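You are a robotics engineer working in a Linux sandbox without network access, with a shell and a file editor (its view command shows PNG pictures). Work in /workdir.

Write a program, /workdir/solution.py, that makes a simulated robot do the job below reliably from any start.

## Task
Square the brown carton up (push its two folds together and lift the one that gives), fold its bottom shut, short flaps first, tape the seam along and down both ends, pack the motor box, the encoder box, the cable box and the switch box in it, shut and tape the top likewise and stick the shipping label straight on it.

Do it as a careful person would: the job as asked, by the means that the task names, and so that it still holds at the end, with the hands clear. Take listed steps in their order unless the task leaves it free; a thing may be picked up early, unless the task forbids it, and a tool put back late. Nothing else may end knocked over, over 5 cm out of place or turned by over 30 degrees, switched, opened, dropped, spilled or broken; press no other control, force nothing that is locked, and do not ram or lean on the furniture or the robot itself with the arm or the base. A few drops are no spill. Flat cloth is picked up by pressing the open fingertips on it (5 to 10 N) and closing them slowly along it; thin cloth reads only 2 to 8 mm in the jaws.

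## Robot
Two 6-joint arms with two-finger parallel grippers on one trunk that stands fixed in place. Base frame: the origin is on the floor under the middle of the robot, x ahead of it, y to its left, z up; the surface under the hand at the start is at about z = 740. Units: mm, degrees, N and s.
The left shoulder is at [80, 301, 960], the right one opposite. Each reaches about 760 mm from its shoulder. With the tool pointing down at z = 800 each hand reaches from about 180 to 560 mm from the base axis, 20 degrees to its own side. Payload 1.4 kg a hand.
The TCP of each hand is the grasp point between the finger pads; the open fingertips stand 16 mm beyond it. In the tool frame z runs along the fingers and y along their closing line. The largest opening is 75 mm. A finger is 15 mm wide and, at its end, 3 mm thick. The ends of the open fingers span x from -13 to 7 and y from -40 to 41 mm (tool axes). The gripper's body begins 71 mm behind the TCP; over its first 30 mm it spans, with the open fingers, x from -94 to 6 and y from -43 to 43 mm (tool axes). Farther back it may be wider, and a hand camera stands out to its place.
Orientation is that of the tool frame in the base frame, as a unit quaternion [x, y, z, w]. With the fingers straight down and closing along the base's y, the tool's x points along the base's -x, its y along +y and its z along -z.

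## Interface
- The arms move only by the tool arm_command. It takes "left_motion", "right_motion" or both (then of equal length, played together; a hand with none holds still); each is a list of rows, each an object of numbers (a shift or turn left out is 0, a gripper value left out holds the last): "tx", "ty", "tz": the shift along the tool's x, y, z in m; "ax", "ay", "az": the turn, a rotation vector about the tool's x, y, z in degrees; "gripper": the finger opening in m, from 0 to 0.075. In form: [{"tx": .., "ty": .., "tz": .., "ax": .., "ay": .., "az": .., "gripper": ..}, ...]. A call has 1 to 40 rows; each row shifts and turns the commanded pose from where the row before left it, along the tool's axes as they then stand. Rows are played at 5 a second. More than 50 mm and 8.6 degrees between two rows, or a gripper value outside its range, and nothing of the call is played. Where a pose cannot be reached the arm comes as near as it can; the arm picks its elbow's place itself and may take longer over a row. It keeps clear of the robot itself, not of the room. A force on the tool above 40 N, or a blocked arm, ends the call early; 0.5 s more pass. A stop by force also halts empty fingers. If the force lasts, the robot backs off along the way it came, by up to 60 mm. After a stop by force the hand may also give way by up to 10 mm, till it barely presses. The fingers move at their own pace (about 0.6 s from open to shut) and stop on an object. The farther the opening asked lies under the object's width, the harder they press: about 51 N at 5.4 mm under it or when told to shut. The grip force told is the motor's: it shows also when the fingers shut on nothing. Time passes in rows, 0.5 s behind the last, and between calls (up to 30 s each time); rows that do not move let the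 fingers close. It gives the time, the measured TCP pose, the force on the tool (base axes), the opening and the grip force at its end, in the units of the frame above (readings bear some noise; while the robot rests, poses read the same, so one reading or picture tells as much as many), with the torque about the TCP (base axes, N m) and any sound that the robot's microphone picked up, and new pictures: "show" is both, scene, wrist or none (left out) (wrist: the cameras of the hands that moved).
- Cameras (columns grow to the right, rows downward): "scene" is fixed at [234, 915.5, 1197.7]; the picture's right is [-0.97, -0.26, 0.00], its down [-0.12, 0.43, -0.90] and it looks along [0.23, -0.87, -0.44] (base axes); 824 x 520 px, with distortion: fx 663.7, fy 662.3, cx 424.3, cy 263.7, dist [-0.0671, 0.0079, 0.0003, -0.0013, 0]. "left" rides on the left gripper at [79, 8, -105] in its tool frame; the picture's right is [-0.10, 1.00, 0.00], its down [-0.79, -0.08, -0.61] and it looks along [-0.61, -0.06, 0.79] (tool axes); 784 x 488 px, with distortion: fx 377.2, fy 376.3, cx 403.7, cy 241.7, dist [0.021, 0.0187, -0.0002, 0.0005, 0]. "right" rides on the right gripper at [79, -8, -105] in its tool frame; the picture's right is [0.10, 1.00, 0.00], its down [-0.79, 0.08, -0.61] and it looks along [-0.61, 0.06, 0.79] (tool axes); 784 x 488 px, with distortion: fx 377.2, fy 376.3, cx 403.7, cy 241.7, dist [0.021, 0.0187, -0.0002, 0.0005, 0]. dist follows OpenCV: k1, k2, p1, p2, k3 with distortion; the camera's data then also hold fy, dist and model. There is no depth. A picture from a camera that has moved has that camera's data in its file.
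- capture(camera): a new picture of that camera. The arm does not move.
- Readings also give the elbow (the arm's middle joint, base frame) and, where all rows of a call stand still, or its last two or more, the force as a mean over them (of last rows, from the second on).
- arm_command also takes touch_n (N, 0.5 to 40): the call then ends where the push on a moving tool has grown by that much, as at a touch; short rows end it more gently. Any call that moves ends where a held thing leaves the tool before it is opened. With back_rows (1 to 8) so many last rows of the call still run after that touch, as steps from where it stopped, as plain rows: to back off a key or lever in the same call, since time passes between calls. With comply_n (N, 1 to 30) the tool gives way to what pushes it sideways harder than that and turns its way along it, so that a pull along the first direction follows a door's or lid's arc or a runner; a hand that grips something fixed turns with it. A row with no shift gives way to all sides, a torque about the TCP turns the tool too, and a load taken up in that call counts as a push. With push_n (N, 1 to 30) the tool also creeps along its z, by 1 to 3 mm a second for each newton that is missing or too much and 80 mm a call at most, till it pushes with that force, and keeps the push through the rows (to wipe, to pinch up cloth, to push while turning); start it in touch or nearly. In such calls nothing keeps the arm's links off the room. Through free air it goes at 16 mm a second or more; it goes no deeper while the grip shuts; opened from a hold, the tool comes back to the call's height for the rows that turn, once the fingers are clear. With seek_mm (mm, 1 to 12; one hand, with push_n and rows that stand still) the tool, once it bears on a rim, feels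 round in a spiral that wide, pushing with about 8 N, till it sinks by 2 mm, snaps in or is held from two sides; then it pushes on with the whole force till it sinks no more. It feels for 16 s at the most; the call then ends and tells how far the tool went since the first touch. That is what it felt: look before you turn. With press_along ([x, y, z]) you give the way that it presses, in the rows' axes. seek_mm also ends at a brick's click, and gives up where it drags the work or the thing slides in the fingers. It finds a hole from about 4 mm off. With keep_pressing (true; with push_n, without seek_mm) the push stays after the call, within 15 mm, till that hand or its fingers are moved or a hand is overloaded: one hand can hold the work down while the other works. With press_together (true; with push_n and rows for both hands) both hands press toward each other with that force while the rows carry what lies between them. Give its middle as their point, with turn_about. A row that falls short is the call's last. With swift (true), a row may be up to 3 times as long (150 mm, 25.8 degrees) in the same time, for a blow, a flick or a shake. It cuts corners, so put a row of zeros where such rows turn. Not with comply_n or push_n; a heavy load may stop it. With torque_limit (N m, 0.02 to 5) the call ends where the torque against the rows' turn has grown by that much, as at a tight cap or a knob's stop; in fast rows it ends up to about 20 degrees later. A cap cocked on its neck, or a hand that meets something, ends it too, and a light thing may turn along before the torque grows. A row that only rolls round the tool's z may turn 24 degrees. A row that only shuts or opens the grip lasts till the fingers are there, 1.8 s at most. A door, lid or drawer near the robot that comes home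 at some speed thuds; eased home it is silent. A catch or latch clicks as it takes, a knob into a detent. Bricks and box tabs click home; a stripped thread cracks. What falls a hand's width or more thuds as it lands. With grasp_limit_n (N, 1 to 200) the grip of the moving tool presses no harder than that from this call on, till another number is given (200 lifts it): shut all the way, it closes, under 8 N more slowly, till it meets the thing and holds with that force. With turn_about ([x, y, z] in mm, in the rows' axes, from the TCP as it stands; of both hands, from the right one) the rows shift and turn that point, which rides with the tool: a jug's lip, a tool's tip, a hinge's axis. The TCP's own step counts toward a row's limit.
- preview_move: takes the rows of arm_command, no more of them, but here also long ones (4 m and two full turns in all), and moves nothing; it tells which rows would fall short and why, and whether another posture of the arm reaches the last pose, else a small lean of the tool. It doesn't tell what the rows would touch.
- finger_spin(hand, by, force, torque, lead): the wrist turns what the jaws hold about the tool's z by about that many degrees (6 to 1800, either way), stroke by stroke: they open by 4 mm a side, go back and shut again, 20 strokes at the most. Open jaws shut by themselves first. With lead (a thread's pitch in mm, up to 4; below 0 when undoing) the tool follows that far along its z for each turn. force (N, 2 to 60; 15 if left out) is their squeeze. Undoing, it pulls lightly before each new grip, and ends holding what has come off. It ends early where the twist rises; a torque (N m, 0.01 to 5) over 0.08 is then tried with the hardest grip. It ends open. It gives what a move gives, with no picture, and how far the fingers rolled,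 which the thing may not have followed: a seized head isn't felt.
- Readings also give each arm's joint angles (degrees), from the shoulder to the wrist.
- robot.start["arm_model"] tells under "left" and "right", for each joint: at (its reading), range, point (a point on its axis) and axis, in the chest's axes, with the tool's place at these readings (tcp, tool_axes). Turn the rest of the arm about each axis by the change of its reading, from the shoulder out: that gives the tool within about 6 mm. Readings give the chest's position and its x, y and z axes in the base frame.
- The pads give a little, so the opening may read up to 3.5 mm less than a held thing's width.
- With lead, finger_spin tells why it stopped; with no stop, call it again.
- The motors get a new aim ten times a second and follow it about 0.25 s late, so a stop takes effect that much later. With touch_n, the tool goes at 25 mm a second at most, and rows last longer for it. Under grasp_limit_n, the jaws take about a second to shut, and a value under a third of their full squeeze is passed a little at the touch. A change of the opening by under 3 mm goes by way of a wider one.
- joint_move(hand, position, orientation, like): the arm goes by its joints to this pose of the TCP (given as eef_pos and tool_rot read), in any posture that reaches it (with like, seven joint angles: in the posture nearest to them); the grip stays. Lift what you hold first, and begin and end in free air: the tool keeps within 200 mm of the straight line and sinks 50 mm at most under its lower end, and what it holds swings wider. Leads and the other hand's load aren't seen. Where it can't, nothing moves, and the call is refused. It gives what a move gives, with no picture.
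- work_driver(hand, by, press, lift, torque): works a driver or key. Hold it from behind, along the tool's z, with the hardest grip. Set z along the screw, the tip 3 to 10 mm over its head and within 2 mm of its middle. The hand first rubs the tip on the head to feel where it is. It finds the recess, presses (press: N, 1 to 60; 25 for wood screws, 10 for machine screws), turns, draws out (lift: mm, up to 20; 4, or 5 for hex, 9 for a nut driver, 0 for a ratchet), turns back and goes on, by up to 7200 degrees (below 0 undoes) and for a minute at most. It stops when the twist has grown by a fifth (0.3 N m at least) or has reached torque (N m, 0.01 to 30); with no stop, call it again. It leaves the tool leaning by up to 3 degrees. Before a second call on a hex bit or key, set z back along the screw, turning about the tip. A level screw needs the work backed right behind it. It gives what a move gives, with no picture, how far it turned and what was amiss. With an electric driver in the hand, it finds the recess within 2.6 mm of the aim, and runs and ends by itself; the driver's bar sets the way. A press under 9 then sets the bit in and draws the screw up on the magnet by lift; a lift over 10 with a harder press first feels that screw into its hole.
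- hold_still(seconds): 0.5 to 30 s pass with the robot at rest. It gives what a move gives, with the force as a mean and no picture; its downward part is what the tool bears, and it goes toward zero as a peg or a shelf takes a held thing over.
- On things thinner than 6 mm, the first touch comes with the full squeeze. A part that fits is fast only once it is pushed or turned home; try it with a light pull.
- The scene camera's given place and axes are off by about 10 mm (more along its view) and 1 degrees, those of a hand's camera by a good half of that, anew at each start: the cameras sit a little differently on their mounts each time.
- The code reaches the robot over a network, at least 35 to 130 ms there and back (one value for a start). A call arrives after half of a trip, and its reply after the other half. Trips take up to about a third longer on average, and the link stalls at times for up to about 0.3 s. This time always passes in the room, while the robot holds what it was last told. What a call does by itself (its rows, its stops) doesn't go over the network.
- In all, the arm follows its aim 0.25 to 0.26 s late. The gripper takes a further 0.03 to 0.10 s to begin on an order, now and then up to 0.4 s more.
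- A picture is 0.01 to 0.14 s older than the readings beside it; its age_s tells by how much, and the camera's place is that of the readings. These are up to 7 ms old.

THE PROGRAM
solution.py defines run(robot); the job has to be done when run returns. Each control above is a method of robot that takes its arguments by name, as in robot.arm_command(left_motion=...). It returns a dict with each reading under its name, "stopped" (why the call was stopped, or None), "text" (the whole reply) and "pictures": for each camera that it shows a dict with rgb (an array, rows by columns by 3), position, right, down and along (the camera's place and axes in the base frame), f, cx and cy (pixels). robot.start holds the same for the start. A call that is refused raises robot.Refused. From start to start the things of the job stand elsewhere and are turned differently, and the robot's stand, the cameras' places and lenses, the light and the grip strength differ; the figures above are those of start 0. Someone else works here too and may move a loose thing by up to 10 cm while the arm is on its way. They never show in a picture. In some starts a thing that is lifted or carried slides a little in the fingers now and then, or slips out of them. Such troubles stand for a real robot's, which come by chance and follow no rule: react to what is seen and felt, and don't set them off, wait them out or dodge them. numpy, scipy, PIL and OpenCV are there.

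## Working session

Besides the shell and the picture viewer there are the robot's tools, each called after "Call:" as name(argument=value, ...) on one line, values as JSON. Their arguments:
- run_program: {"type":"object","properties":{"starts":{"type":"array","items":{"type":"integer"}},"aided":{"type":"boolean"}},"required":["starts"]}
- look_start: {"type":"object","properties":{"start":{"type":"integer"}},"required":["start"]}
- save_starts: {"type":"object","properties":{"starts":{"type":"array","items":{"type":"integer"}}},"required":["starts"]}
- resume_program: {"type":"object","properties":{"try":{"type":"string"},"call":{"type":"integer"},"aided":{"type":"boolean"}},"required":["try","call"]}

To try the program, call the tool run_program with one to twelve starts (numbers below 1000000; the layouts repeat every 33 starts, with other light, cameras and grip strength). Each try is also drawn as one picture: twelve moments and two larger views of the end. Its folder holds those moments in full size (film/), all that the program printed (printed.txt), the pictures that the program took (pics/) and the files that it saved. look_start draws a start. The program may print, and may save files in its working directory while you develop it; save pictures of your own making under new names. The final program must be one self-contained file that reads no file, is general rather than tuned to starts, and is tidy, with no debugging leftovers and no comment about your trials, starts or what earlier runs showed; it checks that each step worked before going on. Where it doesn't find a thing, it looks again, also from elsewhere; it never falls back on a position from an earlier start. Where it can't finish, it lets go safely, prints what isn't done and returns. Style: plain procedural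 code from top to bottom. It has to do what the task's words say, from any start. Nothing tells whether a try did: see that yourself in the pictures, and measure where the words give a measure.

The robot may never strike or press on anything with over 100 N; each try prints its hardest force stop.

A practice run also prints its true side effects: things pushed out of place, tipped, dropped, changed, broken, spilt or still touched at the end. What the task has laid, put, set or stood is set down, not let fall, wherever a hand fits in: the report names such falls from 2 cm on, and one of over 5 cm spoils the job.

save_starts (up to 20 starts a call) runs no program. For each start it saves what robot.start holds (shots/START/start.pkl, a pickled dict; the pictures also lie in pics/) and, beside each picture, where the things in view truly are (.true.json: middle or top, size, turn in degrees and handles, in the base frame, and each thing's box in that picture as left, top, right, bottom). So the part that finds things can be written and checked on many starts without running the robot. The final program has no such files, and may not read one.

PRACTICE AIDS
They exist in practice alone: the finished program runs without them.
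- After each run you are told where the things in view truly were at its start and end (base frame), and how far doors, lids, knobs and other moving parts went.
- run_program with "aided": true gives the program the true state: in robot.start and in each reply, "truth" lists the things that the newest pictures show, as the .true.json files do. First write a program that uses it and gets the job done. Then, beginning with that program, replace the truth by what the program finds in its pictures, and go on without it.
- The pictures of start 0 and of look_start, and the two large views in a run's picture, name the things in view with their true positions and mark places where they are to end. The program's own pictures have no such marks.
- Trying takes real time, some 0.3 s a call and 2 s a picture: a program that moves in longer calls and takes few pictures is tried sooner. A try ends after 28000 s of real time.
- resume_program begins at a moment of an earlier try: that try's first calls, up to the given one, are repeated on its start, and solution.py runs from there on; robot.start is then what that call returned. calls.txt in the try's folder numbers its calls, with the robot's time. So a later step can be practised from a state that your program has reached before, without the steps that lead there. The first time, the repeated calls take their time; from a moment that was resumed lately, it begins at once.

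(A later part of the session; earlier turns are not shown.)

```bash
cd /workdir; cat src/tape.py src/label.py src/dev.py
```

```text
# ---------------------------------------------------------------- tape gun
# The gun's own frame has its origin in the middle of the handle, x toward the roller and z up as it lies.

GUN_GRASP = vec(45, 0, -9)
TOOL_IN_GUN = turn(Y, -12) @ np.diag([1.0, -1.0, -1.0])
ROLLER = TOOL_IN_GUN.T @ (vec(235, -33.5, 0) - GUN_GRASP)
GUN_WEIGHT = (4.2 * Z, TOOL_IN_GUN.T @ (vec(110, 5, -3) - GUN_GRASP))
GUN_PARTS = np.array([(x, 0, 0, 18) for x in (-45, -15, 75, 195)] + [(230, -28, z, 18) for z in (-14, 14)]
                     + [(133 + x, 25.5 + y, 0, 32) for x in (-20, 20) for y in (-20, 20)])
GUN_BALLS = [(*TOOL_IN_GUN.T @ (part[:3] - GUN_GRASP), part[3]) for part in GUN_PARTS]
GUN_BLOCKS, ROLL, HANDLE_WIDTH = ("roll", "handle", "roller"), vec(133, 25.5, 0), 21.8


def over_handle(handle, yaw, height):
    """The pose for shifting the gun; it leans as the gun's first place calls for."""
    return handle + 16 * heading(yaw) + height * Z, leaning(yaw, np.interp(state["gun_at_first"][0][0], (250, 430), (-12, 12)))


def lying_gun_pose(handle, yaw, lift=0.0):
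    frame = turn(Z, yaw)
    return handle + (29 + lift) * Z + frame @ GUN_GRASP, frame @ TOOL_IN_GUN


def gun_path(goal, goal_yaw):
    """Places of the gun on its way to another one, turning about its roll."""
    handle, yaw = state["gun"]
    start, end = handle + turn(Z, yaw) @ ROLL, goal + turn(Z, goal_yaw) @ ROLL
    return [(start + t * (end - start) - turn(Z, yaw + t * (goal_yaw - yaw)) @ ROLL, yaw + t * (goal_yaw - yaw)) for t in np.linspace(0, 1, 6)]


def gun_points(handle, yaw):
    return (handle + 29 * Z + GUN_PARTS[:, :3] @ turn(Z, yaw).T)[None]


def gun_is_ready(handle, yaw):
    """Whether the gun, lying so, is out of the carton's way and can be taken up for taping."""
    roll = handle + turn(Z, yaw) @ ROLL
    return (roll[1] < -325 and gaps_to(state["needed"][1:], gun_points(handle, yaw), GUN_PARTS[:, 3]).min() > 0
            and fits("right", [lying_gun_pose(handle, yaw, lift) for lift in (0, 110, 170)], 60, GUN_BLOCKS, -4))


def gun_parking():
    """A place near the gun's own at which it is ready."""
    handle, yaw = state["gun"]
    roll = handle + turn(Z, yaw) @ ROLL
    options = [(abs(angle - 54) + np.hypot(dx, dy) / 3, angle, dx, dy) for angle in range(42, 71, 4)
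               for dx in range(-100, 101, 20) for dy in (0, -15, -30, -50)]
    least = min(room_gaps(gun_points(handle, yaw), GUN_PARTS[:, 3], ("table", *GUN_BLOCKS)).min() - 1, 10)
    for _, angle, dx, dy in sorted(options):
        spot = vec(roll[0] + dx, min(roll[1], -338) + dy, TABLE)
        goal = spot - turn(Z, angle) @ ROLL
        if (is_table(spot - 40 * heading(angle)) and all(gun_is_ready(goal + 8 * way * Y, angle + 3 * way) for way in (-1, 1))
                and all(room_gaps(gun_points(*place), GUN_PARTS[:, 3], ("table", *GUN_BLOCKS)).min() > least
                        and fits("right", [over_handle(*place, height) for height in (26, 130)], 66, GUN_BLOCKS, -4)
                        for place in gun_path(goal, angle))):
            return goal, angle
    raise Failed("there is no room for the tape gun")


def grasp_gun(hover, near, at_handle):
    swing(right=hover, grips={"right": 64})
    require_still_there(["right"], GUN_RED, "gun red", *state["gun"], "tape gun")
    move(speed=120, right=[near, at_handle])
    state["gun_touched"] = True
    grip(right=0)
    dev_note('gun width', opening("right"))
    state["gun_held"] = abs(opening("right") - HANDLE_WIDTH) < 3
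    if not state["gun_held"]:
        grip(right=64)
        raise Failed("the fingers missed the tape gun's handle")


def shift_gun(goal, goal_yaw):
    """Move and turn the gun as it lies on the table."""
    path = gun_path(goal, goal_yaw)
    grasp_gun(*(over_handle(*path[0], height) for height in (130, 45, 26)))
    try:
        state["load"]["right"] = (4.2 * Z, vec(-100, 0, 0))
        move(speed=110, spin=33, right=[over_handle(*place, 34) for place in path] + [over_handle(*path[-1], 28)])
        note_gun(goal, goal_yaw)
    finally:
        state["load"]["right"], state["gun_held"] = None, False
        move(right=(vec(*aim("right")[0][:2], TABLE + 26), aim("right")[1]))
        grip(right=64)
    move(right=over_handle(*path[-1], 130))


def take_gun():
    grasp_gun(*(lying_gun_pose(*state["gun"], lift) for lift in (110, 20, -2)))
    state["load"]["right"], state["carried"]["right"] = GUN_WEIGHT, GUN_BALLS
    for name in GUN_BLOCKS:
        del state["room"][name]
    move(speed=120, right=lying_gun_pose(*state["gun"], 170))


def holds_gun():
    return state["gun_held"] and opening("right") > HANDLE_WIDTH - 6


def lay_gun_down():
    handle, yaw = state["gun"]
    swing(right=lying_gun_pose(handle, yaw, 170))
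    move(speed=120, right=lying_gun_pose(handle, yaw, 16))
    move(speed=40, right=lying_gun_pose(handle, yaw, -1))
    state["load"]["right"], state["carried"]["right"], state["gun_held"] = None, [], False
    move(right=lying_gun_pose(handle, yaw, -2))
    grip(right=60)
    note_gun(handle, yaw)
    move(right=lying_gun_pose(handle, yaw, 110))


def roller_pose(middle, yaw, top, along, height, lean, forward=0.0, down=0.0):
    """The gun upright over the seam, its roller so far along it from the middle and above the top, pushing."""
    t, a = -heading(yaw), np.radians(lean)
    x, y = -np.cos(a) * Z - np.sin(a) * t, np.sin(a) * Z - np.cos(a) * t
    R = np.column_stack([x, y, cross(x, y)]) @ TOOL_IN_GUN
    spot = middle + along * t + (top + height - TABLE) * Z + 0.7 * max(down, 0) * heading(yaw + 90)
    return pressing("right", at(spot, R, ROLLER), forward * t - down * Z, ROLLER)


def lay_tape(middle, yaw, top):
    """Roll one strip up the right wall, along the seam and down the left wall, while the left hand holds the flaps.

    Returns the stretches on which no tape was heard to run off the roll."""
    (u, v), bare = axes_of(yaw), []

    def roll(*points, speed=50, stretch=None):
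        state["heard"] = ""
        move(speed=speed, right=[roller_pose(middle, yaw, top, *point) for point in points])
        if stretch and "rip" not in state["heard"]:
            bare.append(stretch)
        spot = tip("right", ROLLER)
        dev_roll(points[-1], middle, yaw, top)
        return (middle - spot) @ u, spot[2] - top

    def steady(push=0.0, lift=0.0, aside=0.0):
        spot = middle + (top + 2 + lift - TABLE) * Z - 30 * u + (28 + aside) * v
        return pressing("left", at(spot, leaning(-90, 55, -42)), -push * (Z + 0.2 * u))

    swing(right=roller_pose(middle, yaw, top, -185, 40, 0))
    _, height = roll((-170, -62, 0), speed=130)
    wall, _ = roll((-136, -124 - height, 0, 7), speed=60)
    _, height = roll((wall, -30, 0, 7, -0.5))
    roll((wall, -39 - height, 0, 7, -0.5), stretch="the right end")
    dev('tape_up')
    along, _ = roll((wall - 6, -5, 0), (wall - 6, 22, 2), (wall + 11, 24, 4), speed=80)
    roll((2 * (wall + 9) - along, 12, 4, 0, 8))
    dev('tape_over')
    roll((-10, 12, 10, 0, 8), speed=60, stretch="the right half of the seam")
    dev('tape_half')
    off = far_flap_pose(middle, yaw, top, 90, gap=2)
    move(speed=100, left=[off, shifted(off, 20 * Z - 20 * u)])
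    move(left=steady(lift=30, aside=75), grips={"left": 0})
    along, _ = roll((40, 12, 25, 0, 8), (95, 12, 38, 0, 8), speed=70, stretch="the left half of the seam")
    move(left=steady(lift=18))
    move(speed=60, left=steady(20))
    roll((95 + wall + 245 - along, 12, 42, 0, 8))
    dev('tape_edge')
    _, height = roll((wall + 247, 14, 44), (wall + 259, 22, 46), (wall + 280, 18, 48), (wall + 280, -14, 50), speed=80)
    roll((wall + 270, -30 - height, 50, -7))
    dev('tape_wall')
    roll((wall + 270, -64, 46, -7), stretch="the left end")
    dev('tape_end')
    roll((wall + 272, -58, 46), (165, -54, 40), (195, -42, 32), (230, -22, 22), speed=100)
    dev('tape_cut')
    move(left=[steady(), steady(lift=40, aside=40)])
    return bare


# ---------------------------------------------------------------- label

LABEL_LENGTH, LABEL_BITE = 114.0, 15.0
LABEL_ON_CARTON = [block((-57, 57), (-38, 38), (UPRIGHT_TOP - 2 - TABLE,))]
PINCH = vec(-3, 0, 15)


def pinch_off_line(point, azimuth):
    """How far the right fingertips stand to the left of a level line, and by how much they are turned from it."""
    return vec((tip("right", PINCH) - point) @ heading(azimuth + 90), wrap(bearing(measured("right")[1][:, 2]) - azimuth))


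def take_label():
    """Pinch the end that stands out from the feeder and peel the label off; notes how it sits in the fingers."""
    rest("left")
    find_label(state["label"][0])
    middle, yaw = state["label"]
    bite = middle + (LABEL_BITE - LABEL_LENGTH / 2) * heading(yaw + 90) + 73 * Z

    def poses(skew, tilt):
        return [at(bite - back * heading(yaw + 90 + skew) + lift * Z, leaning(yaw + 90 + skew, tilt, 90), PINCH)
                for back, lift in ((50, 60), (35, 2), (0, 0), (15, 12), (30, 42), (50, 100))]

    grasps = [(skew, tilt) for gap in (8, 0) for skew in (0, -12, 12, -24, 24) for tilt in (66, 60, 54)
              if fits("right", poses(skew, tilt), 34, ("feeder",), gap)]
    require(grasps, "the label is out of reach")
    above, before, pinching, *peeling = poses(*grasps[0])
    swing(right=above, grips={"right": 34})
    move(speed=80, right=before)
    move(speed=40, right=pinching)
    grip(2, right=0)
    state["label_in_hand"] = pinch_off_line(middle, yaw + 90)
    dev_note('label in hand', grasps[0], *state["label_in_hand"])
    move(speed=45, right=peeling)
    view = snapshot("right")
    require(coverage([view], LABEL_ON_FEEDER, (*middle[:2], yaw), "white") < 0.5, "the label stayed on the feeder")
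    state["carried"]["right"] = [(-3, 0, z, 30) for z in (45, 85)]


def dab(spot, yaw, lift=0.0, push=0.0):
    return pressing("left", at(spot + lift * Z, leaning(yaw, 30, -90), PINCH), -push * Z)


def lay_label():
    """Lay the label's free end on the near flap, hold it there and let go of the other end."""
    (middle, yaw), (u, v) = state["carton"], axes_of(state["carton"][1])
    place = middle - 42 * v
    free_end = place + (UPRIGHT_TOP - 2 - TABLE) * Z - (LABEL_LENGTH / 2 - 11) * u
    aside, skew = state["label_in_hand"]

    def held(slope, lift=0.0, back=0.0):
        reach = (LABEL_LENGTH - LABEL_BITE) * (np.cos(np.radians(slope)) * u + np.sin(np.radians(slope)) * Z)
        return at(free_end + reach + lift * Z + back * u - aside * v, leaning(yaw + 180 + skew, 66, 90), PINCH)

    swing(right=held(38, 45), left=dab(free_end - 30 * u, yaw, 80), grips={"left": 0})
    move(speed=50, right=held(38, 15))
    dev_note('label hover', *pinch_off_line(place, yaw + 180))
    aside, skew = 2 * state["label_in_hand"] - pinch_off_line(place, yaw + 180)
    move(speed=50, right=[held(38), held(28), held(18), held(9)])
    dev_note('label laid', *pinch_off_line(place, yaw + 180))
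    move(speed=60, left=[dab(free_end + along * u, yaw, *how) for along in (12, 40) for how in ((14,), (0, 8), (0, 8), (14,))][:-1])
    state["carried"]["right"], state["label"] = [], (place, yaw)
    grip(2, right=10)
    move(speed=60, right=[held(9, 0, 25), held(9, 25, 60), held(9, 60, 110)])
    dev('label_free')
    move(speed=110, left=dab(free_end + 40 * u, yaw, 30))


def press_label():
    """Press the label down all over, and see that it lies straight."""
    (middle, yaw), (u, v) = state["label"], axes_of(state["label"][1])
    spots = [middle + (UPRIGHT_TOP - 2 - TABLE) * Z + along * u + (k % 3 - 1) * 23 * v for k, along in enumerate(range(-49, 50, 7))]
    swing(left=dab(spots[0], yaw, 30), grips={"left": 0})
    move(speed=110, left=[dab(spot, yaw, *how) for spot in spots for how in ((16,), (0, 8), (0, 8), (0, 8), (16,))] + [dab(spots[-1], yaw, 70)])
    place = locate(find_carton(state["stage"]), LABEL_ON_CARTON, "white", around(middle, yaw, 60, 30), 0.35)
    dev_label(place)
    require(place is not None, "the label is not to be seen on the carton")
    state["label"] = on_table(place)
    require(abs(wrap(place[2] - state["carton"][1], 90)) < 10, "the label does not lie straight")


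# ---------------------------------------------------------------- DEV ONLY
import json, pickle, time, sys, glob, traceback
np.set_printoptions(precision=1, suppress=True, linewidth=200)
_log = open('log.txt', 'a', buffering=1)
_n = [0]
SHOW = ('trouble', 'near90', 'far80', 'tape_over', 'tape_wall', 'label_free'); QUIET = True; STOP_AFTER = 99; FIRST = [0]; STEP = [0]; SKIP = ()
def log(*a):
    print(*a, file=_log)
def _keep(): return {a: b for a, b in state.items() if a not in ('robot', 'reading')}
class Spy:
    def __init__(s, r):
        s.r = r; s.start = r.start; s.Refused = r.Refused; s.n = 0; s.last = 0; s.truth = r.start.get('truth'); s.t0 = time.time()
    def __getattr__(s, name):
        def f(**k):
            r = getattr(s.r, name)(**k); s.n += 1
            if 'truth' in r: s.truth = r['truth']
            if name != 'capture':
                s.last = s.n
                why = r.get('stopped') or 'out of reach' in r['text']
                with open('states.pkl', 'ab') as fh:
                    pickle.dump((s.n, r['time'], r['left_eef_pos'], r['right_eef_pos'], _keep(), [x for x in SIDES if why and x + '_motion' in k], STEP[0], False), fh)
                fr = sys._getframe(1)
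                while fr.f_code.co_name in ('order', 'play', 'move', 'swing', 'grip', 'wait', 'rest'): fr = fr.f_back
                t = f"#{s.n} t={r['time']} {fr.f_code.co_name}"
                for side in SIDES:
                    if side + '_motion' in k or name != 'arm_command':
                        state['reading'] = r; p = measured(side)[0]; e = p - state['aim'][side][0]
                        t += f" {side[0].upper()}{p} e{e} F{np.array(r[side+'_wrist_force'])} w{r[side+'_gripper_width']}"
                extra = [l for l in r['text'].split('\n') if not l.startswith(('left_', 'right_', 'time', 'chest', 'left joints', 'right joints'))]
                log(t, ' ; '.join(extra))
            return r
        return f
_tag = ['']
_picture = picture
def picture(c):
    pic = _picture(c); _n[0] += 1
    name = f's{_n[0]:03d}_{_tag[0]}_{c}'
    cv2.imwrite(name + '.png', pic['rgb'][..., ::-1])
    d = {k: v for k, v in pic.items() if k != 'rgb'}
    pickle.dump({'cam': d, 'truth': state['robot'].truth, 'state': _keep(), 'reading': {k: v for k, v in state['reading'].items() if k not in ('pictures', 'text', 'truth')}}, open(name + '.pkl', 'wb'))
    log('snap', name, 'call', state['robot'].n)
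    return pic
_snapshot = snapshot
def snapshot(side):
    fr = sys._getframe(1)
    while fr.f_code.co_name in ('<listcomp>', 'look_from', 'find', 'carton_views'): fr = fr.f_back
    _tag[0] = fr.f_code.co_name.replace('_', '').replace('requirestillthere', 'still'); return _snapshot(side)
def snap(*cams, tag=''):
    _tag[0] = tag.replace('_', ''); return [picture(c) for c in cams]
def truth(name=None):
    T = {t['name']: t for t in state['robot'].truth or []}
    return T if name is None else T.get(name)
def carton_log(keys=('left wall', 'flap')):
    o = []
    for n, t in sorted(truth().items()):
        if n == 'brown carton': o.append(f"c{t.get('centre')} yaw{t['yaw']} tilt{t.get('tilt')}")
        elif 'now' in t and any(k in n for k in keys): o.append(f"{''.join(w[:2] for w in n.split()[2:] if w != 'flap')}={t['now']:.0f}")
    log('   TRUE', ' '.join(o))
def dev(tag, cams=('scene',)):
    if SHOW is None or tag in SHOW:
        snap(*cams, tag=tag); carton_log()
        if 'label' in tag: label_log()
def label_log():
    t = truth('shipping label'); log('   TRUE label', t and {k: v for k, v in t.items() if k not in ('box', 'name', 'size')})
def dev_label(place):
    log('   LABEL', place, 'carton', state['carton']); label_log()
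def dev_note(*a): log('   NOTE', *[np.round(x, 2) if isinstance(x, (float, np.ndarray)) else x for x in a])
def dev_fit(what, place, spread, fitting, n):
    log('   FIT', what, np.round(place, 1), 'sd', np.round(spread[:3], 2), f'share {fitting:.2f} views {n}')
def dev_roll(point, m, yaw, top):
    u, v = axes_of(yaw); r = tip('right', ROLLER) - m
    log('      ROLL', np.array(point), f's {-r@u:.0f} z {r[2]+TABLE-top:.0f} v {r@v:.0f}')
def dev_gun():
    g = truth('red tape gun'); log('   GUN', state['gun'][0][:2], round(state['gun'][1], 1), 'true', g and (g['handles'][0], g['yaw'], g['tilt']))
def dev_carton(views):
    m, yaw = state['carton']; t = truth('brown carton'); st = state['stage']; e = ''
    if t:
        ty = wrap(t['yaw'] - yaw, 180) + yaw; u, v = axes_of(ty); c = vec(*t['centre'][:2], TABLE)
        w = truth('brown carton left wall') or truth('brown carton right wall') or {'now': 90}; a = np.radians(w['now'])
        c = c + 85 * np.cos(a) * u + (87 * np.sin(a) * v if 'bottom' in st else -87 * np.sin(a) * v if 'top' in st else 0)
        e = f'err u {(m-c)@u:.1f} v {(m-c)@v:.1f} yaw {yaw-ty:.1f}'
    log('   CARTON', st, m[:2], round(yaw, 1), e); carton_log()
_note_box = note_box
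def note_box(name, middle, yaw):
    _note_box(name, middle, yaw); t = truth(name)
    log('   BOX', name, middle[:2], round(yaw), 'true', t and (t['centre'], t['yaw'], t['tilt']))
_play = play
def play(paths, grips=None, grip_at=0.0, **options):
    for side, path in paths.items():
        m = [margin(side, *pose) for pose in path]
        if min(m) < 0.5:
            k = int(np.argmin(m)); log('   LOW MARGIN', side, round(min(m), 1), path[k][0], joints_for(side, *path[k]))
    return _play(paths, grips, grip_at, **options)
_fp = free_path
def free_path(ends, widths, moving):
    t = time.process_time(); j = _fp(ends, widths, moving); g = gaps_along(j, widths, moving); t = time.process_time() - t
    N = ['arms'] + [s[0] + ':' + str(n) for s in moving for n in {**FIXTURES, **state['room']}]; w = lambda r: f'{r.min():.0f} {N[r.argmin()]}'
    if t > 1.5 or g.min() < 8: log(f'   PLAN {sys._getframe(2).f_code.co_name} {t:.1f}s gap {w(g.min(0))} ends {w(g[0])}, {w(g[-1])}')
    return j
_begin = begin
def begin(robot):
    r = robot.start
    if r['time'] < 0.5: return _begin(Spy(robot))
    state.update(robot=Spy(robot), reading=r)
    for f in sorted(glob.glob('/workdir/runs/*/states.pkl'), reverse=True):
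        C = []
        with open(f, 'rb') as fh:
            while True:
                try: n, t, lp, rp, keep, lost, step, boundary = pickle.load(fh)
                except Exception: break
                e = np.abs(np.r_[lp, rp] - np.r_[r['left_eef_pos'], r['right_eef_pos']]).max()
                if abs(t - r["time"]) < 25 and e < 4.0: C.append((abs(t - r['time']) + 5 * e - boundary, t, keep, lost, n, step))
        if C:
            _, t, keep, lost, n, step = min(C, key=lambda c: c[0])
            state.update(dict(heard='', jumbled=False, jammed=False, gun_touched=True, planned_for=keep.get('carton')), **keep); state['robot'].n = state['robot'].last = n; FIRST[0] = step; state['seen'] = False
            for side in lost: resync(side)
            log('resumed', f, n, 'step', step); return
    raise RuntimeError('NO STATE FOUND')
_k = [-1]
_let_go = let_go
def let_go():
    log('   TROUBLE', repr(sys.exc_info()[1]), [f'{f.name}:{f.lineno}' for f in traceback.extract_tb(sys.exc_info()[2])][1:7]); dev('trouble'); _let_go()
_persist = persist
def persist(step, *a):
    _k[0] += 1; k = STEP[0] = _k[0]
    if k < FIRST[0] or k > STOP_AFTER or k in SKIP: return True
    r = state['reading']; s = state['robot']
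    log(f'STEP {k} {JOB[k][0]} | call {s.last} t={r["time"]} rt={time.time()-s.t0:.0f} cpu={time.process_time():.0f}')
    with open('states.pkl', 'ab') as fh: pickle.dump((s.last, r['time'], r['left_eef_pos'], r['right_eef_pos'], _keep(), [], k, True), fh)
    return _persist(step, *a)
```

```bash
cd /workdir; cat src/boxes.py; cat /tmp/t2.py; cat tools/ov.sh; cat tools/dry.py
```

```text
# ---------------------------------------------------------------- boxes
# A grasp is the tilt of the fingers and how far the box's middle lies beyond the TCP.
# The boxes go into two stacks at the right end, which leaves the left short flap room to be bent far in.

PACKING_GRASPS = [(28, -10), (20, 14)]
OTHER_GRASPS = [(tilt, 0) for tilt in (0, 15, 28, -14, -26)] + [(tilt, 16) for tilt in (28, 38, 46)]
STACK_ALONG, STACK_ACROSS = 46, {"motor box": -34, "encoder box": 35, "cable box": -34, "switch box": 35}
FLOOR, HIGHEST_STACK = TABLE + 6, 88
HANDY = vec(400, 330, TABLE)


def box_pose(name, middle, azimuth, grasp, lift=0.0):
    tilt, beyond = grasp
    return middle - beyond * heading(azimuth) + (max(23, state["size"][name][2] - 14) + lift) * Z, leaning(azimuth, tilt)


def box_balls(name, middle, yaw):
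    length, width, height = state["size"][name]
    return np.array([middle + a * (length / 2 - 14) * heading(yaw) + b * (width / 2 - 14) * heading(yaw + 90) + height / 2 * Z
                     for a in (-1, 0, 1) for b in (-1, 1)])


def box_gap(name, middle, yaw):
    """How far a box at this place would be from the other things."""
    return room_gaps(box_balls(name, middle, yaw)[None], 17, (name, "table")).min()


def in_the_way(name, middle, yaw, spare=0):
    return gaps_to(state["needed"], box_balls(name, middle, yaw)[None], 17).min() < spare


def can_grasp(name, middle, azimuth, grasp):
    return fits("left", [box_pose(name, middle, azimuth, grasp, lift) for lift in (0, 50)], state["size"][name][1] + 16, (name,))


def best_grasp(name, middle, yaw, grasps):
    """The first of the grasps that fits, with the way along the box in which the fingers lean; or None."""
    for grasp in grasps:
        ways = [azimuth for azimuth in (yaw, yaw + 180) if can_grasp(name, middle, azimuth, grasp)]
        if ways:
            return max(ways, key=lambda azimuth: margin("left", *box_pose(name, middle, azimuth, grasp))), grasp
    return None


def look_from_above(name, pose):
    """Look at a box from just behind the pose that is to take it; returns its place if it is still about there."""
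    middle, yaw = state["room"][name][:2]
    poses = [shifted(pose, up * Z - back * pose[1][:, 2]) for up, back in ((0, 85), (25, 60), (50, 25))]
    swing(left=next((pose for pose in poses if fits("left", [pose], 75, gap=10)), poses[-1]), grips={"left": 75})
    view = snapshot("left")
    place = locate([view], box_shape(state["size"][name]), BOX_COLOUR[name], around(middle, yaw, 20, 20), 0.45, 5)
    if place is None:
        find_box(name, middle)
    else:
        note_box(name, *on_table(place))
    now, turned = state["room"][name][0], wrap(state["room"][name][1] - yaw, 180)
    return (now, turned) if np.linalg.norm(now - middle) < 12 and abs(turned) < 10 else None


def pick_box(name, azimuth, grasp):
    """Take a box up; False if it has moved, so that the grasp has to be chosen anew."""
    seen = look_from_above(name, box_pose(name, state["room"][name][0], azimuth, grasp))
    if seen is None:
        return False
    middle, azimuth, width = seen[0], azimuth + seen[1], state["size"][name][1]
    move(left=box_pose(name, middle, azimuth, grasp, 45), grips={"left": min(75, width + 24)})
    move(speed=90, left=box_pose(name, middle, azimuth, grasp))
    require(abs(measured("left")[0][2] - aim("left")[0][2]) < 13, f"the fingers came down on the {name}")
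    grip(left=width - 8)
    dev('grasped')
    require(abs(opening("left") - width + 0.8) < 4, f"the fingers missed the {name}")
    p, R = aim("left")
    state["carried"]["left"] = [(*R.T @ (ball - p), 18) for ball in box_balls(name, middle, azimuth)]
    state["box"] = name, middle, azimuth, grasp
    del state["room"][name]
    move(speed=120, left=box_pose(name, middle, azimuth, grasp, 50))
    return True


def holds_box():
    return state["box"] is not None and opening("left") > state["size"][state["box"][0]][1] - 5


def let_go_of_box(name):
    require(holds_box(), f"the {name} slipped out of the fingers")
    state["carried"]["left"], state["box"] = [], None
    grip(left=state["size"][name][1] + 11)


def set_box_down(name, middle, azimuth, grasp):
    swing(left=box_pose(name, middle, azimuth, grasp, 50))
    move(speed=90, left=box_pose(name, middle, azimuth, grasp, -2))
    let_go_of_box(name)
    note_box(name, middle, azimuth)
    move(speed=120, left=box_pose(name, middle, azimuth, grasp, 50))


def drag_pose(name, middle, roll, lift=0.0):
    """The closed fingertips on a box's top, tilted no more than the distance calls for."""
    out = middle - SHOULDER["left"]
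    tilt = np.interp(np.hypot(*out[:2]), (430, 600, 730), (10, 42, 66))
    R = leaning(bearing(out), tilt, roll)
    return at(middle + (state["size"][name][2] + lift) * Z, R, (5 if R[2, 0] < 0 else -11, 0, 15))


def drag_box(name, goal, roll):
    seen = look_from_above(name, drag_pose(name, state["room"][name][0], roll, 10))
    if seen is None:
        return
    middle, yaw = state["room"][name][:2]
    way = unit(goal - middle)

    def on_top(t, lift=0.0, push=0.0, pull=0.0):
        return pressing("left", drag_pose(name, middle + t * (goal - middle) - 11 * way, roll, lift), pull * way - push * Z)

    move(left=on_top(0, 35), grips={"left": 0})
    move(speed=60, left=[on_top(0, -6), on_top(0, 0, 7)])
    move(speed=80, left=[on_top(t, 0, 7, 3.5) for t in np.linspace(0.1, 1, 6)])
    dev('dragged')
    move(speed=120, left=[on_top(1), on_top(1, 35)])
    note_box(name, goal, yaw)
    find_box(name, goal)


def parking_place(name, grasp):
    """A free place out of the way where a box can be set down with this grasp and later be taken up for packing."""
    spots = [vec(x, y, TABLE) for x in range(225, 620, 25) for y in range(200, 560, 25)]
    spots = [spot for spot in spots if is_table(spot) and np.linalg.norm(spot - state["room"][name][0]) > 40]
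    for spot in sorted(spots, key=lambda spot: np.linalg.norm(spot - HANDY)):
        for way in (0, -30, 30, -60, 60, -90, 90):
            if (box_gap(name, spot, way) > 26 and not in_the_way(name, spot, way, 6) and can_grasp(name, spot, way, grasp)
                    and best_grasp(name, spot, way, PACKING_GRASPS)):
                return spot, way
    return None


def dragging_goal(name):
    """Where a box can be dragged to in a straight line, nearer to the left hand, and with which roll of the hand."""
    middle, yaw = state["room"][name][:2]
    goals = [middle + length * heading(way) for way in range(0, 360, 15) for length in range(40, 241, 25)]
    goals = [goal for goal in goals if np.linalg.norm(goal - HANDY) < np.linalg.norm(middle - HANDY) - 25]
    least = min(box_gap(name, middle, yaw) - 1, 10)
    for goal in sorted(goals, key=lambda goal: np.linalg.norm(goal - HANDY) + 0.5 * np.linalg.norm(goal - middle)):
        way = [middle + t * (goal - middle) for t in np.linspace(0, 1, 9)]
        if box_gap(name, goal, yaw) > 20 and is_table(goal) and all(box_gap(name, place, yaw) > least for place in way):
            for roll in (0, 50, -50, 90, -90):
                if fits("left", [drag_pose(name, place, roll) for place in way], 0, (name,), 6):
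                    return goal, roll
    return None


def bring_nearer(name):
    """Carry a box to a parking place, or else drag it on; False if neither is possible."""
    for grasp in OTHER_GRASPS:
        taking = best_grasp(name, *state["room"][name][:2], [grasp])
        parking = taking and parking_place(name, grasp)
        if parking:
            if pick_box(name, *taking):
                set_box_down(name, *parking, grasp)
            return True
    dragging = dragging_goal(name)
    if dragging:
        drag_box(name, *dragging)
    return bool(dragging)


def move_a_box(names):
    """Bring one of these boxes nearer, or else another one that may be in their way."""
    def distance(name):
        return np.linalg.norm(state["room"][name][0] - HANDY)

    others = [name for name in BOX_SIZE if name in state["room"] and name not in names]
    for name in sorted(names, key=distance) + sorted(others, key=lambda name: np.linalg.norm(state["room"][name][0] - state["room"][names[0]][0])):
        if bring_nearer(name):
            return
    raise Failed(f"the {names[0]} is out of reach")


def feel_down(pose_at, height):
    """Lower the held box in steps till it stops following; returns the height above the carton's floor at which it rests."""
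    lags = []
    for height in range(height, -25, -7):
        move(speed=60, left=pose_at(height))
        lags.append(measured("left")[0][2] - aim("left")[0][2])
        if lags[-1] > min(lags) + 9 or lags[-1] > 16:
            break
    move(left=pose_at(height + lags[-1] - 2))
    return height + lags[-1]


def lower_into_carton(name, grasp):
    """Lower the held box onto its stack, or else the other one; the hand passes the flaps' edges in the middle of the opening."""
    (middle, yaw), (u, v) = state["carton"], axes_of(state["carton"][1])

    def in_opening(height, tilt, aside=0.0):
        return middle + (4.5 + 1.68 * tilt) * u + aside * v + (height - TABLE) * Z, leaning(yaw, tilt)

    def slot(height):
        return box_pose(name, middle + STACK_ALONG * u + across * v, yaw, grasp, FLOOR + height - TABLE - 2)

    way_in = [shifted(in_opening(985, grasp[0] + 6), -16 * u), in_opening(910, grasp[0])]
    swing(left=way_in[0])
    for across in STACK_ACROSS[name] * vec(1, -1):
        height = sum(state["size"][other][2] for other in state["packed"] if STACK_ACROSS[other] == across)
        lower_way = [way_in[1], in_opening(865, grasp[0], 0.6 * across), slot(85 if state["jumbled"] else height + 30)]
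        move(speed=110, left=lower_way)
        if not state["jumbled"]:
            move(speed=60, left=slot(height))
        if state["jumbled"] or measured("left")[0][2] > aim("left")[0][2] + 15:
            state["jumbled"], height = True, feel_down(slot, 85)
        dev('in')
        if height + state["size"][name][2] < HIGHEST_STACK or across != STACK_ACROSS[name]:
            break
        state["jumbled"] = True
    let_go_of_box(name)
    state["packed"].append(name)
    move(speed=140, left=lower_way[::-1] + way_in[:1])


def lies_in_carton(name):
    """Look into the open carton for a box."""
    (middle, yaw), (u, v) = state["carton"], axes_of(state["carton"][1])
    for azimuth in (-60, 0):
        views = look_from(left=view_pose("left", middle + 30 * Z, 380, azimuth, 78))
        spots = [vec(*spot, TABLE) - middle for spot in spots_of(views, BOX_COLOUR[name], 35, 900)]
        if any(abs(spot @ u) < LONG / 2 - 10 and abs(spot @ v) < WIDE / 2 - 10 for spot in spots):
            return True
    return False


def find_lost_boxes():
    """Look for boxes that have slipped out of the fingers; one that fell into the carton stays there."""
    for name in BOX_SIZE:
        if name not in state["room"] and name not in state["packed"]:
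            if state["stage"] == "open at the top" and lies_in_carton(name):
                state["packed"].append(name)
                state["jumbled"] = True
            else:
                find_box(name, state["lost_at"])
import sys; sys.argv=sys.argv[:1]
exec(open('/workdir/tools/dry.py').read())
f=Fake(); begin(f)
state['square']=vec(435,20,740); m,yaw=vec(493,-35,740),-94.7; fold=left_fold(m,yaw)
for a in (8,20,35,45,55,60,70,90):
    P=squeeze_poses(*on_the_way(fold,yaw,a),a,0); print(a,[joints_for(s,*P[s]) for s in SIDES])
for L in range(33):
    f=Fake(); begin(f); survey(); m,yaw=state['carton']; fold=left_fold(m,yaw); plan_room()
    try:
        A,B=squeeze_poses(fold,yaw,8,0),squeeze_poses(fold,yaw,8,17)
        o=[(round(np.linalg.norm(A[s][0]-B[s][0])),round(joints_for(s,*A[s])[2]),round(np.degrees(np.arccos(-A[s][1][2,2])))) for s in SIDES]
    except Failed as e: o=e
    b=state['room']['board',0]; print(L,m[:2],round(yaw),'sq',state['square'][0],'board',(b[0]-96.5*heading(b[1]+90))[:2],round(b[1]),o)
#!/bin/bash
# ov.sh RUNPREFIX : overview
for d in /workdir/runs/$1*; do echo "== $(basename $d)"; grep -E '^STEP|NOTE|CARTON|TROUBLE|LABEL|TRUE label|snap,|, snap|LOW|PLAN' $d/log.txt | sed -E 's/ [LR]\[[^]]*\] e\[[^]]*\]//g; s/^STEP ([0-9]+) [^|]*\| call/\nS\1 #/; s/ cpu=[0-9]+//; s/NOTE //; s/CARTON [a-z ]+/C/; s/np.float64//g; s/ +/ /g' | tr '\n' '~' | sed 's/~~/\n/g; s/~/;/g' | cut -c1-${2:-420}; echo; done
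"""dry run of the whole job with a fake robot and perfect perception: dry.py layout... """
import sys,pickle,numpy as np,os,json,glob,time
os.chdir('/tmp')
src=''.join(l for f in 'motion vision find carton tape boxes label job'.split() for l in open(f'/workdir/src/{f}.py') if not __import__('re').match(r'\s*dev(_[a-z]+)?\(',l))
G=globals(); exec(src,G); np.set_printoptions(precision=0,suppress=True)
class Fake:
    Refused=KeyError
    def __init__(s):
        s.start=pickle.load(open('/workdir/shots/4/start.pkl','rb')); s.r=dict(s.start); s.t=0
        s.P={d:(np.array(s.r[d+'_eef_pos']),Rotation.from_quat(s.r[d+'_tool_rot']).as_matrix()) for d in SIDES}
    def out(s):
        for d in SIDES:
            p,R=s.P[d]; q=joints_for(d,p,R); sg=SIGN[d]
            s.r.update({d+'_eef_pos':list(p),d+'_tool_rot':list(Rotation.from_matrix(R).as_quat()),d+'_joint angles':[-sg*q[0],q[1],0,q[2],q[3],90+sg*q[4],-sg*q[5]]})
        s.r.update(time=round(s.t,1),stopped=None,text='',heard='rip'); return dict(s.r)
    def arm_command(s,**k):
        n=0
        for d in SIDES:
            for r in k.get(d+'_motion',[]):
                p,R=s.P[d]; t=np.array([r['tx'],r['ty'],r['tz']])*1000; a=np.array([r['ax'],r['ay'],r['az']])
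                if np.linalg.norm(t)>50 or np.linalg.norm(a)>8.6: print('ROW TOO LONG',d,t,a,p)
                s.P[d]=(p+R@t,R@from_rotvec(a))
                if 'gripper' in r: s.r[d+'_gripper_width']=r['gripper']*1000
            n=max(n,len(k.get(d+'_motion',[])))
        s.t+=n*0.2+0.6; return s.out()
    def joint_move(s,**k): return s.out()
    def hold_still(s,seconds): s.t+=seconds; return s.out()
BOARD=pickle.load(open('/tmp/board.pkl','rb'))
GUNS={17:(240,-400,10),1:(285,-430,10),3:(240,-345,10),25:(245,-335,10),31:(262,-433,10),28:(255,-484,10),11:(305,-339,10),13:(355,-489,10),32:(305,-389,10),20:(400,-484,10),22:(426,-432,10),30:(415,-467,10),21:(309,-346,10),19:(283,-410,10),18:(326,-419,10),0:(349,-349,14),4:(305,-389,10),6:(456,-343,7),8:(305,-439,10),10:(312,-291,13),23:(342,-458,13),27:(312,-416,5)}
_require=require
def require(c,t):
    if any(k in t for k in('reach','path','room')): _require(c,t)
def survey():
    T={}
    for f in glob.glob(f'/workdir/shots/{L}/**/*.true.json',recursive=True):
        for t in json.load(open(f))['things']: T[t['name']]=t
    P=lambda n:(vec(*T[n].get('centre',T[n].get('top'))[:2],TABLE),T[n]['yaw'])
    state.update(size=dict(BOX_SIZE),packed=[],room={})
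    c,yaw=P('brown carton') if 'brown carton' in T else (vec(350,25,TABLE),-90); m=c+85*heading(yaw); note_carton('flat',m,yaw)
    for n in BOX_SIZE: note_box(n,*P(n))
    note_label(*P('shipping label')); l=state['label'][0]
    g=GUNS.get(L,(l[0]-330,min(l[1]-35,m[1]-345),10)); note_gun(vec(g[0],g[1],TABLE),g[2])
    b=BOARD[L]; foot,by=(vec(b[0],b[1],TABLE)-96.5*heading(b[2]+90),b[2]) if L not in(6,14,15,16,17,21) else (vec(575 if L==17 else m[0]+290,m[1],TABLE),-90)
    for k in range(6): front=44*k*np.tan(BOARD_LEAN); state['room']['board',k]=(foot+(193+front)/2*heading(by+90),by,210,(193-front)/2,TABLE+44*(k+1))
    if 'white dish' in T: d=P('white dish')[0]; state['room'].update(dish=(d,0,60,60,TABLE+22),ball=(d,0,33,33,TABLE+70))
    state['table']=(GRID[:,0]>min(m[0]-180,min(P(n)[0][0] for n in BOX_SIZE)-60))&(abs(GRID[:,1]-m[1])<620)
def snapshot(side): state['robot'].t+=0.1; PICS[0]+=1; return None
def find_carton(*stages,sides=SIDES): carton_views(sides); note_carton(stages[0],*state['carton'],seen=True)
def find(what,side,targets,distance,place_in):
    t=targets[0]; look_from(**{side:view_pose(side,t,distance,bearing(t-SHOULDER[side]),62)})
    m,y=state['gun'] if what=='tape gun' else state['label'] if what=='label' else state['room'][what][:2]; return vec(*m[:2],y)
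def locate(views,shape,colour,starts,*a): return np.mean(starts,0)
def coverage(*a): return 0
def require_still_there(*a): pass
def grasp_gun(hover,near,at_handle): swing(right=hover,grips={'right':64}); move(right=[near,at_handle]); grip(right=21)
def flaps_stand(*a): return False
def apart(*a): return 400
class Heard(str):
    def __contains__(s,x): return True
def holds_box(): return state['box'] is not None
_sb,_db,_sg,_play,_fp=set_box_down,drag_box,shift_gun,play,free_path
def set_box_down(n,m,*a): EV.append(f'{n[0]}>{m[:2]}'); _sb(n,m,*a)
def drag_box(n,g,*a): EV.append(f'{n[0]}~{g[:2]}'); _db(n,g,*a)
def shift_gun(g,y): EV.append(f'G{g[:2]}{y}'); _sg(g,y)
def caller():
    fr=sys._getframe(2)
    while fr.f_code.co_name in('play','move','swing','grip','rest','look_from'): fr=fr.f_back
    return fr.f_code.co_name
def play(paths,*a,**k):
    for side,path in paths.items():
        m=min(margin(side,*p) for p in path)
        if m<-1: LOW[caller()+side[0].upper()]=min(LOW.get(caller()+side[0].upper(),0),round(m))
    return _play(paths,*a,**k)
def free_path(ends,widths,moving):
    t=time.process_time(); j=_fp(ends,widths,moving); g=gaps_along(j,widths,moving); t=time.process_time()-t
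    N=['arms']+[s[0]+':'+str(n) for s in moving for n in {**FIXTURES,**state['room']}]
    gm=np.where([n[2:]=='carton' for n in N],99,g.min(0))
    if gm.min()<3 or t>4: LOW['plan '+caller()]=f'{gm.min():.0f} {N[gm.argmin()]} {t:.0f}s'
    return j
JOB[0]=('s',survey)
for L in map(int,sys.argv[1:]):
    EV=[]; LOW={}; PICS=[0]; f=Fake(); begin(f); t=time.process_time(); res='ok'
    for name,step,*a in JOB:
        try: step(*a)
        except Failed as e: res=f'FAIL {name}: {e}'; break
    print(L,res,f't={f.t:.0f} pics {PICS[0]} cpu {time.process_time()-t:.0f}',state['square'][0],state['top'][0],*EV,LOW,flush=True)
```

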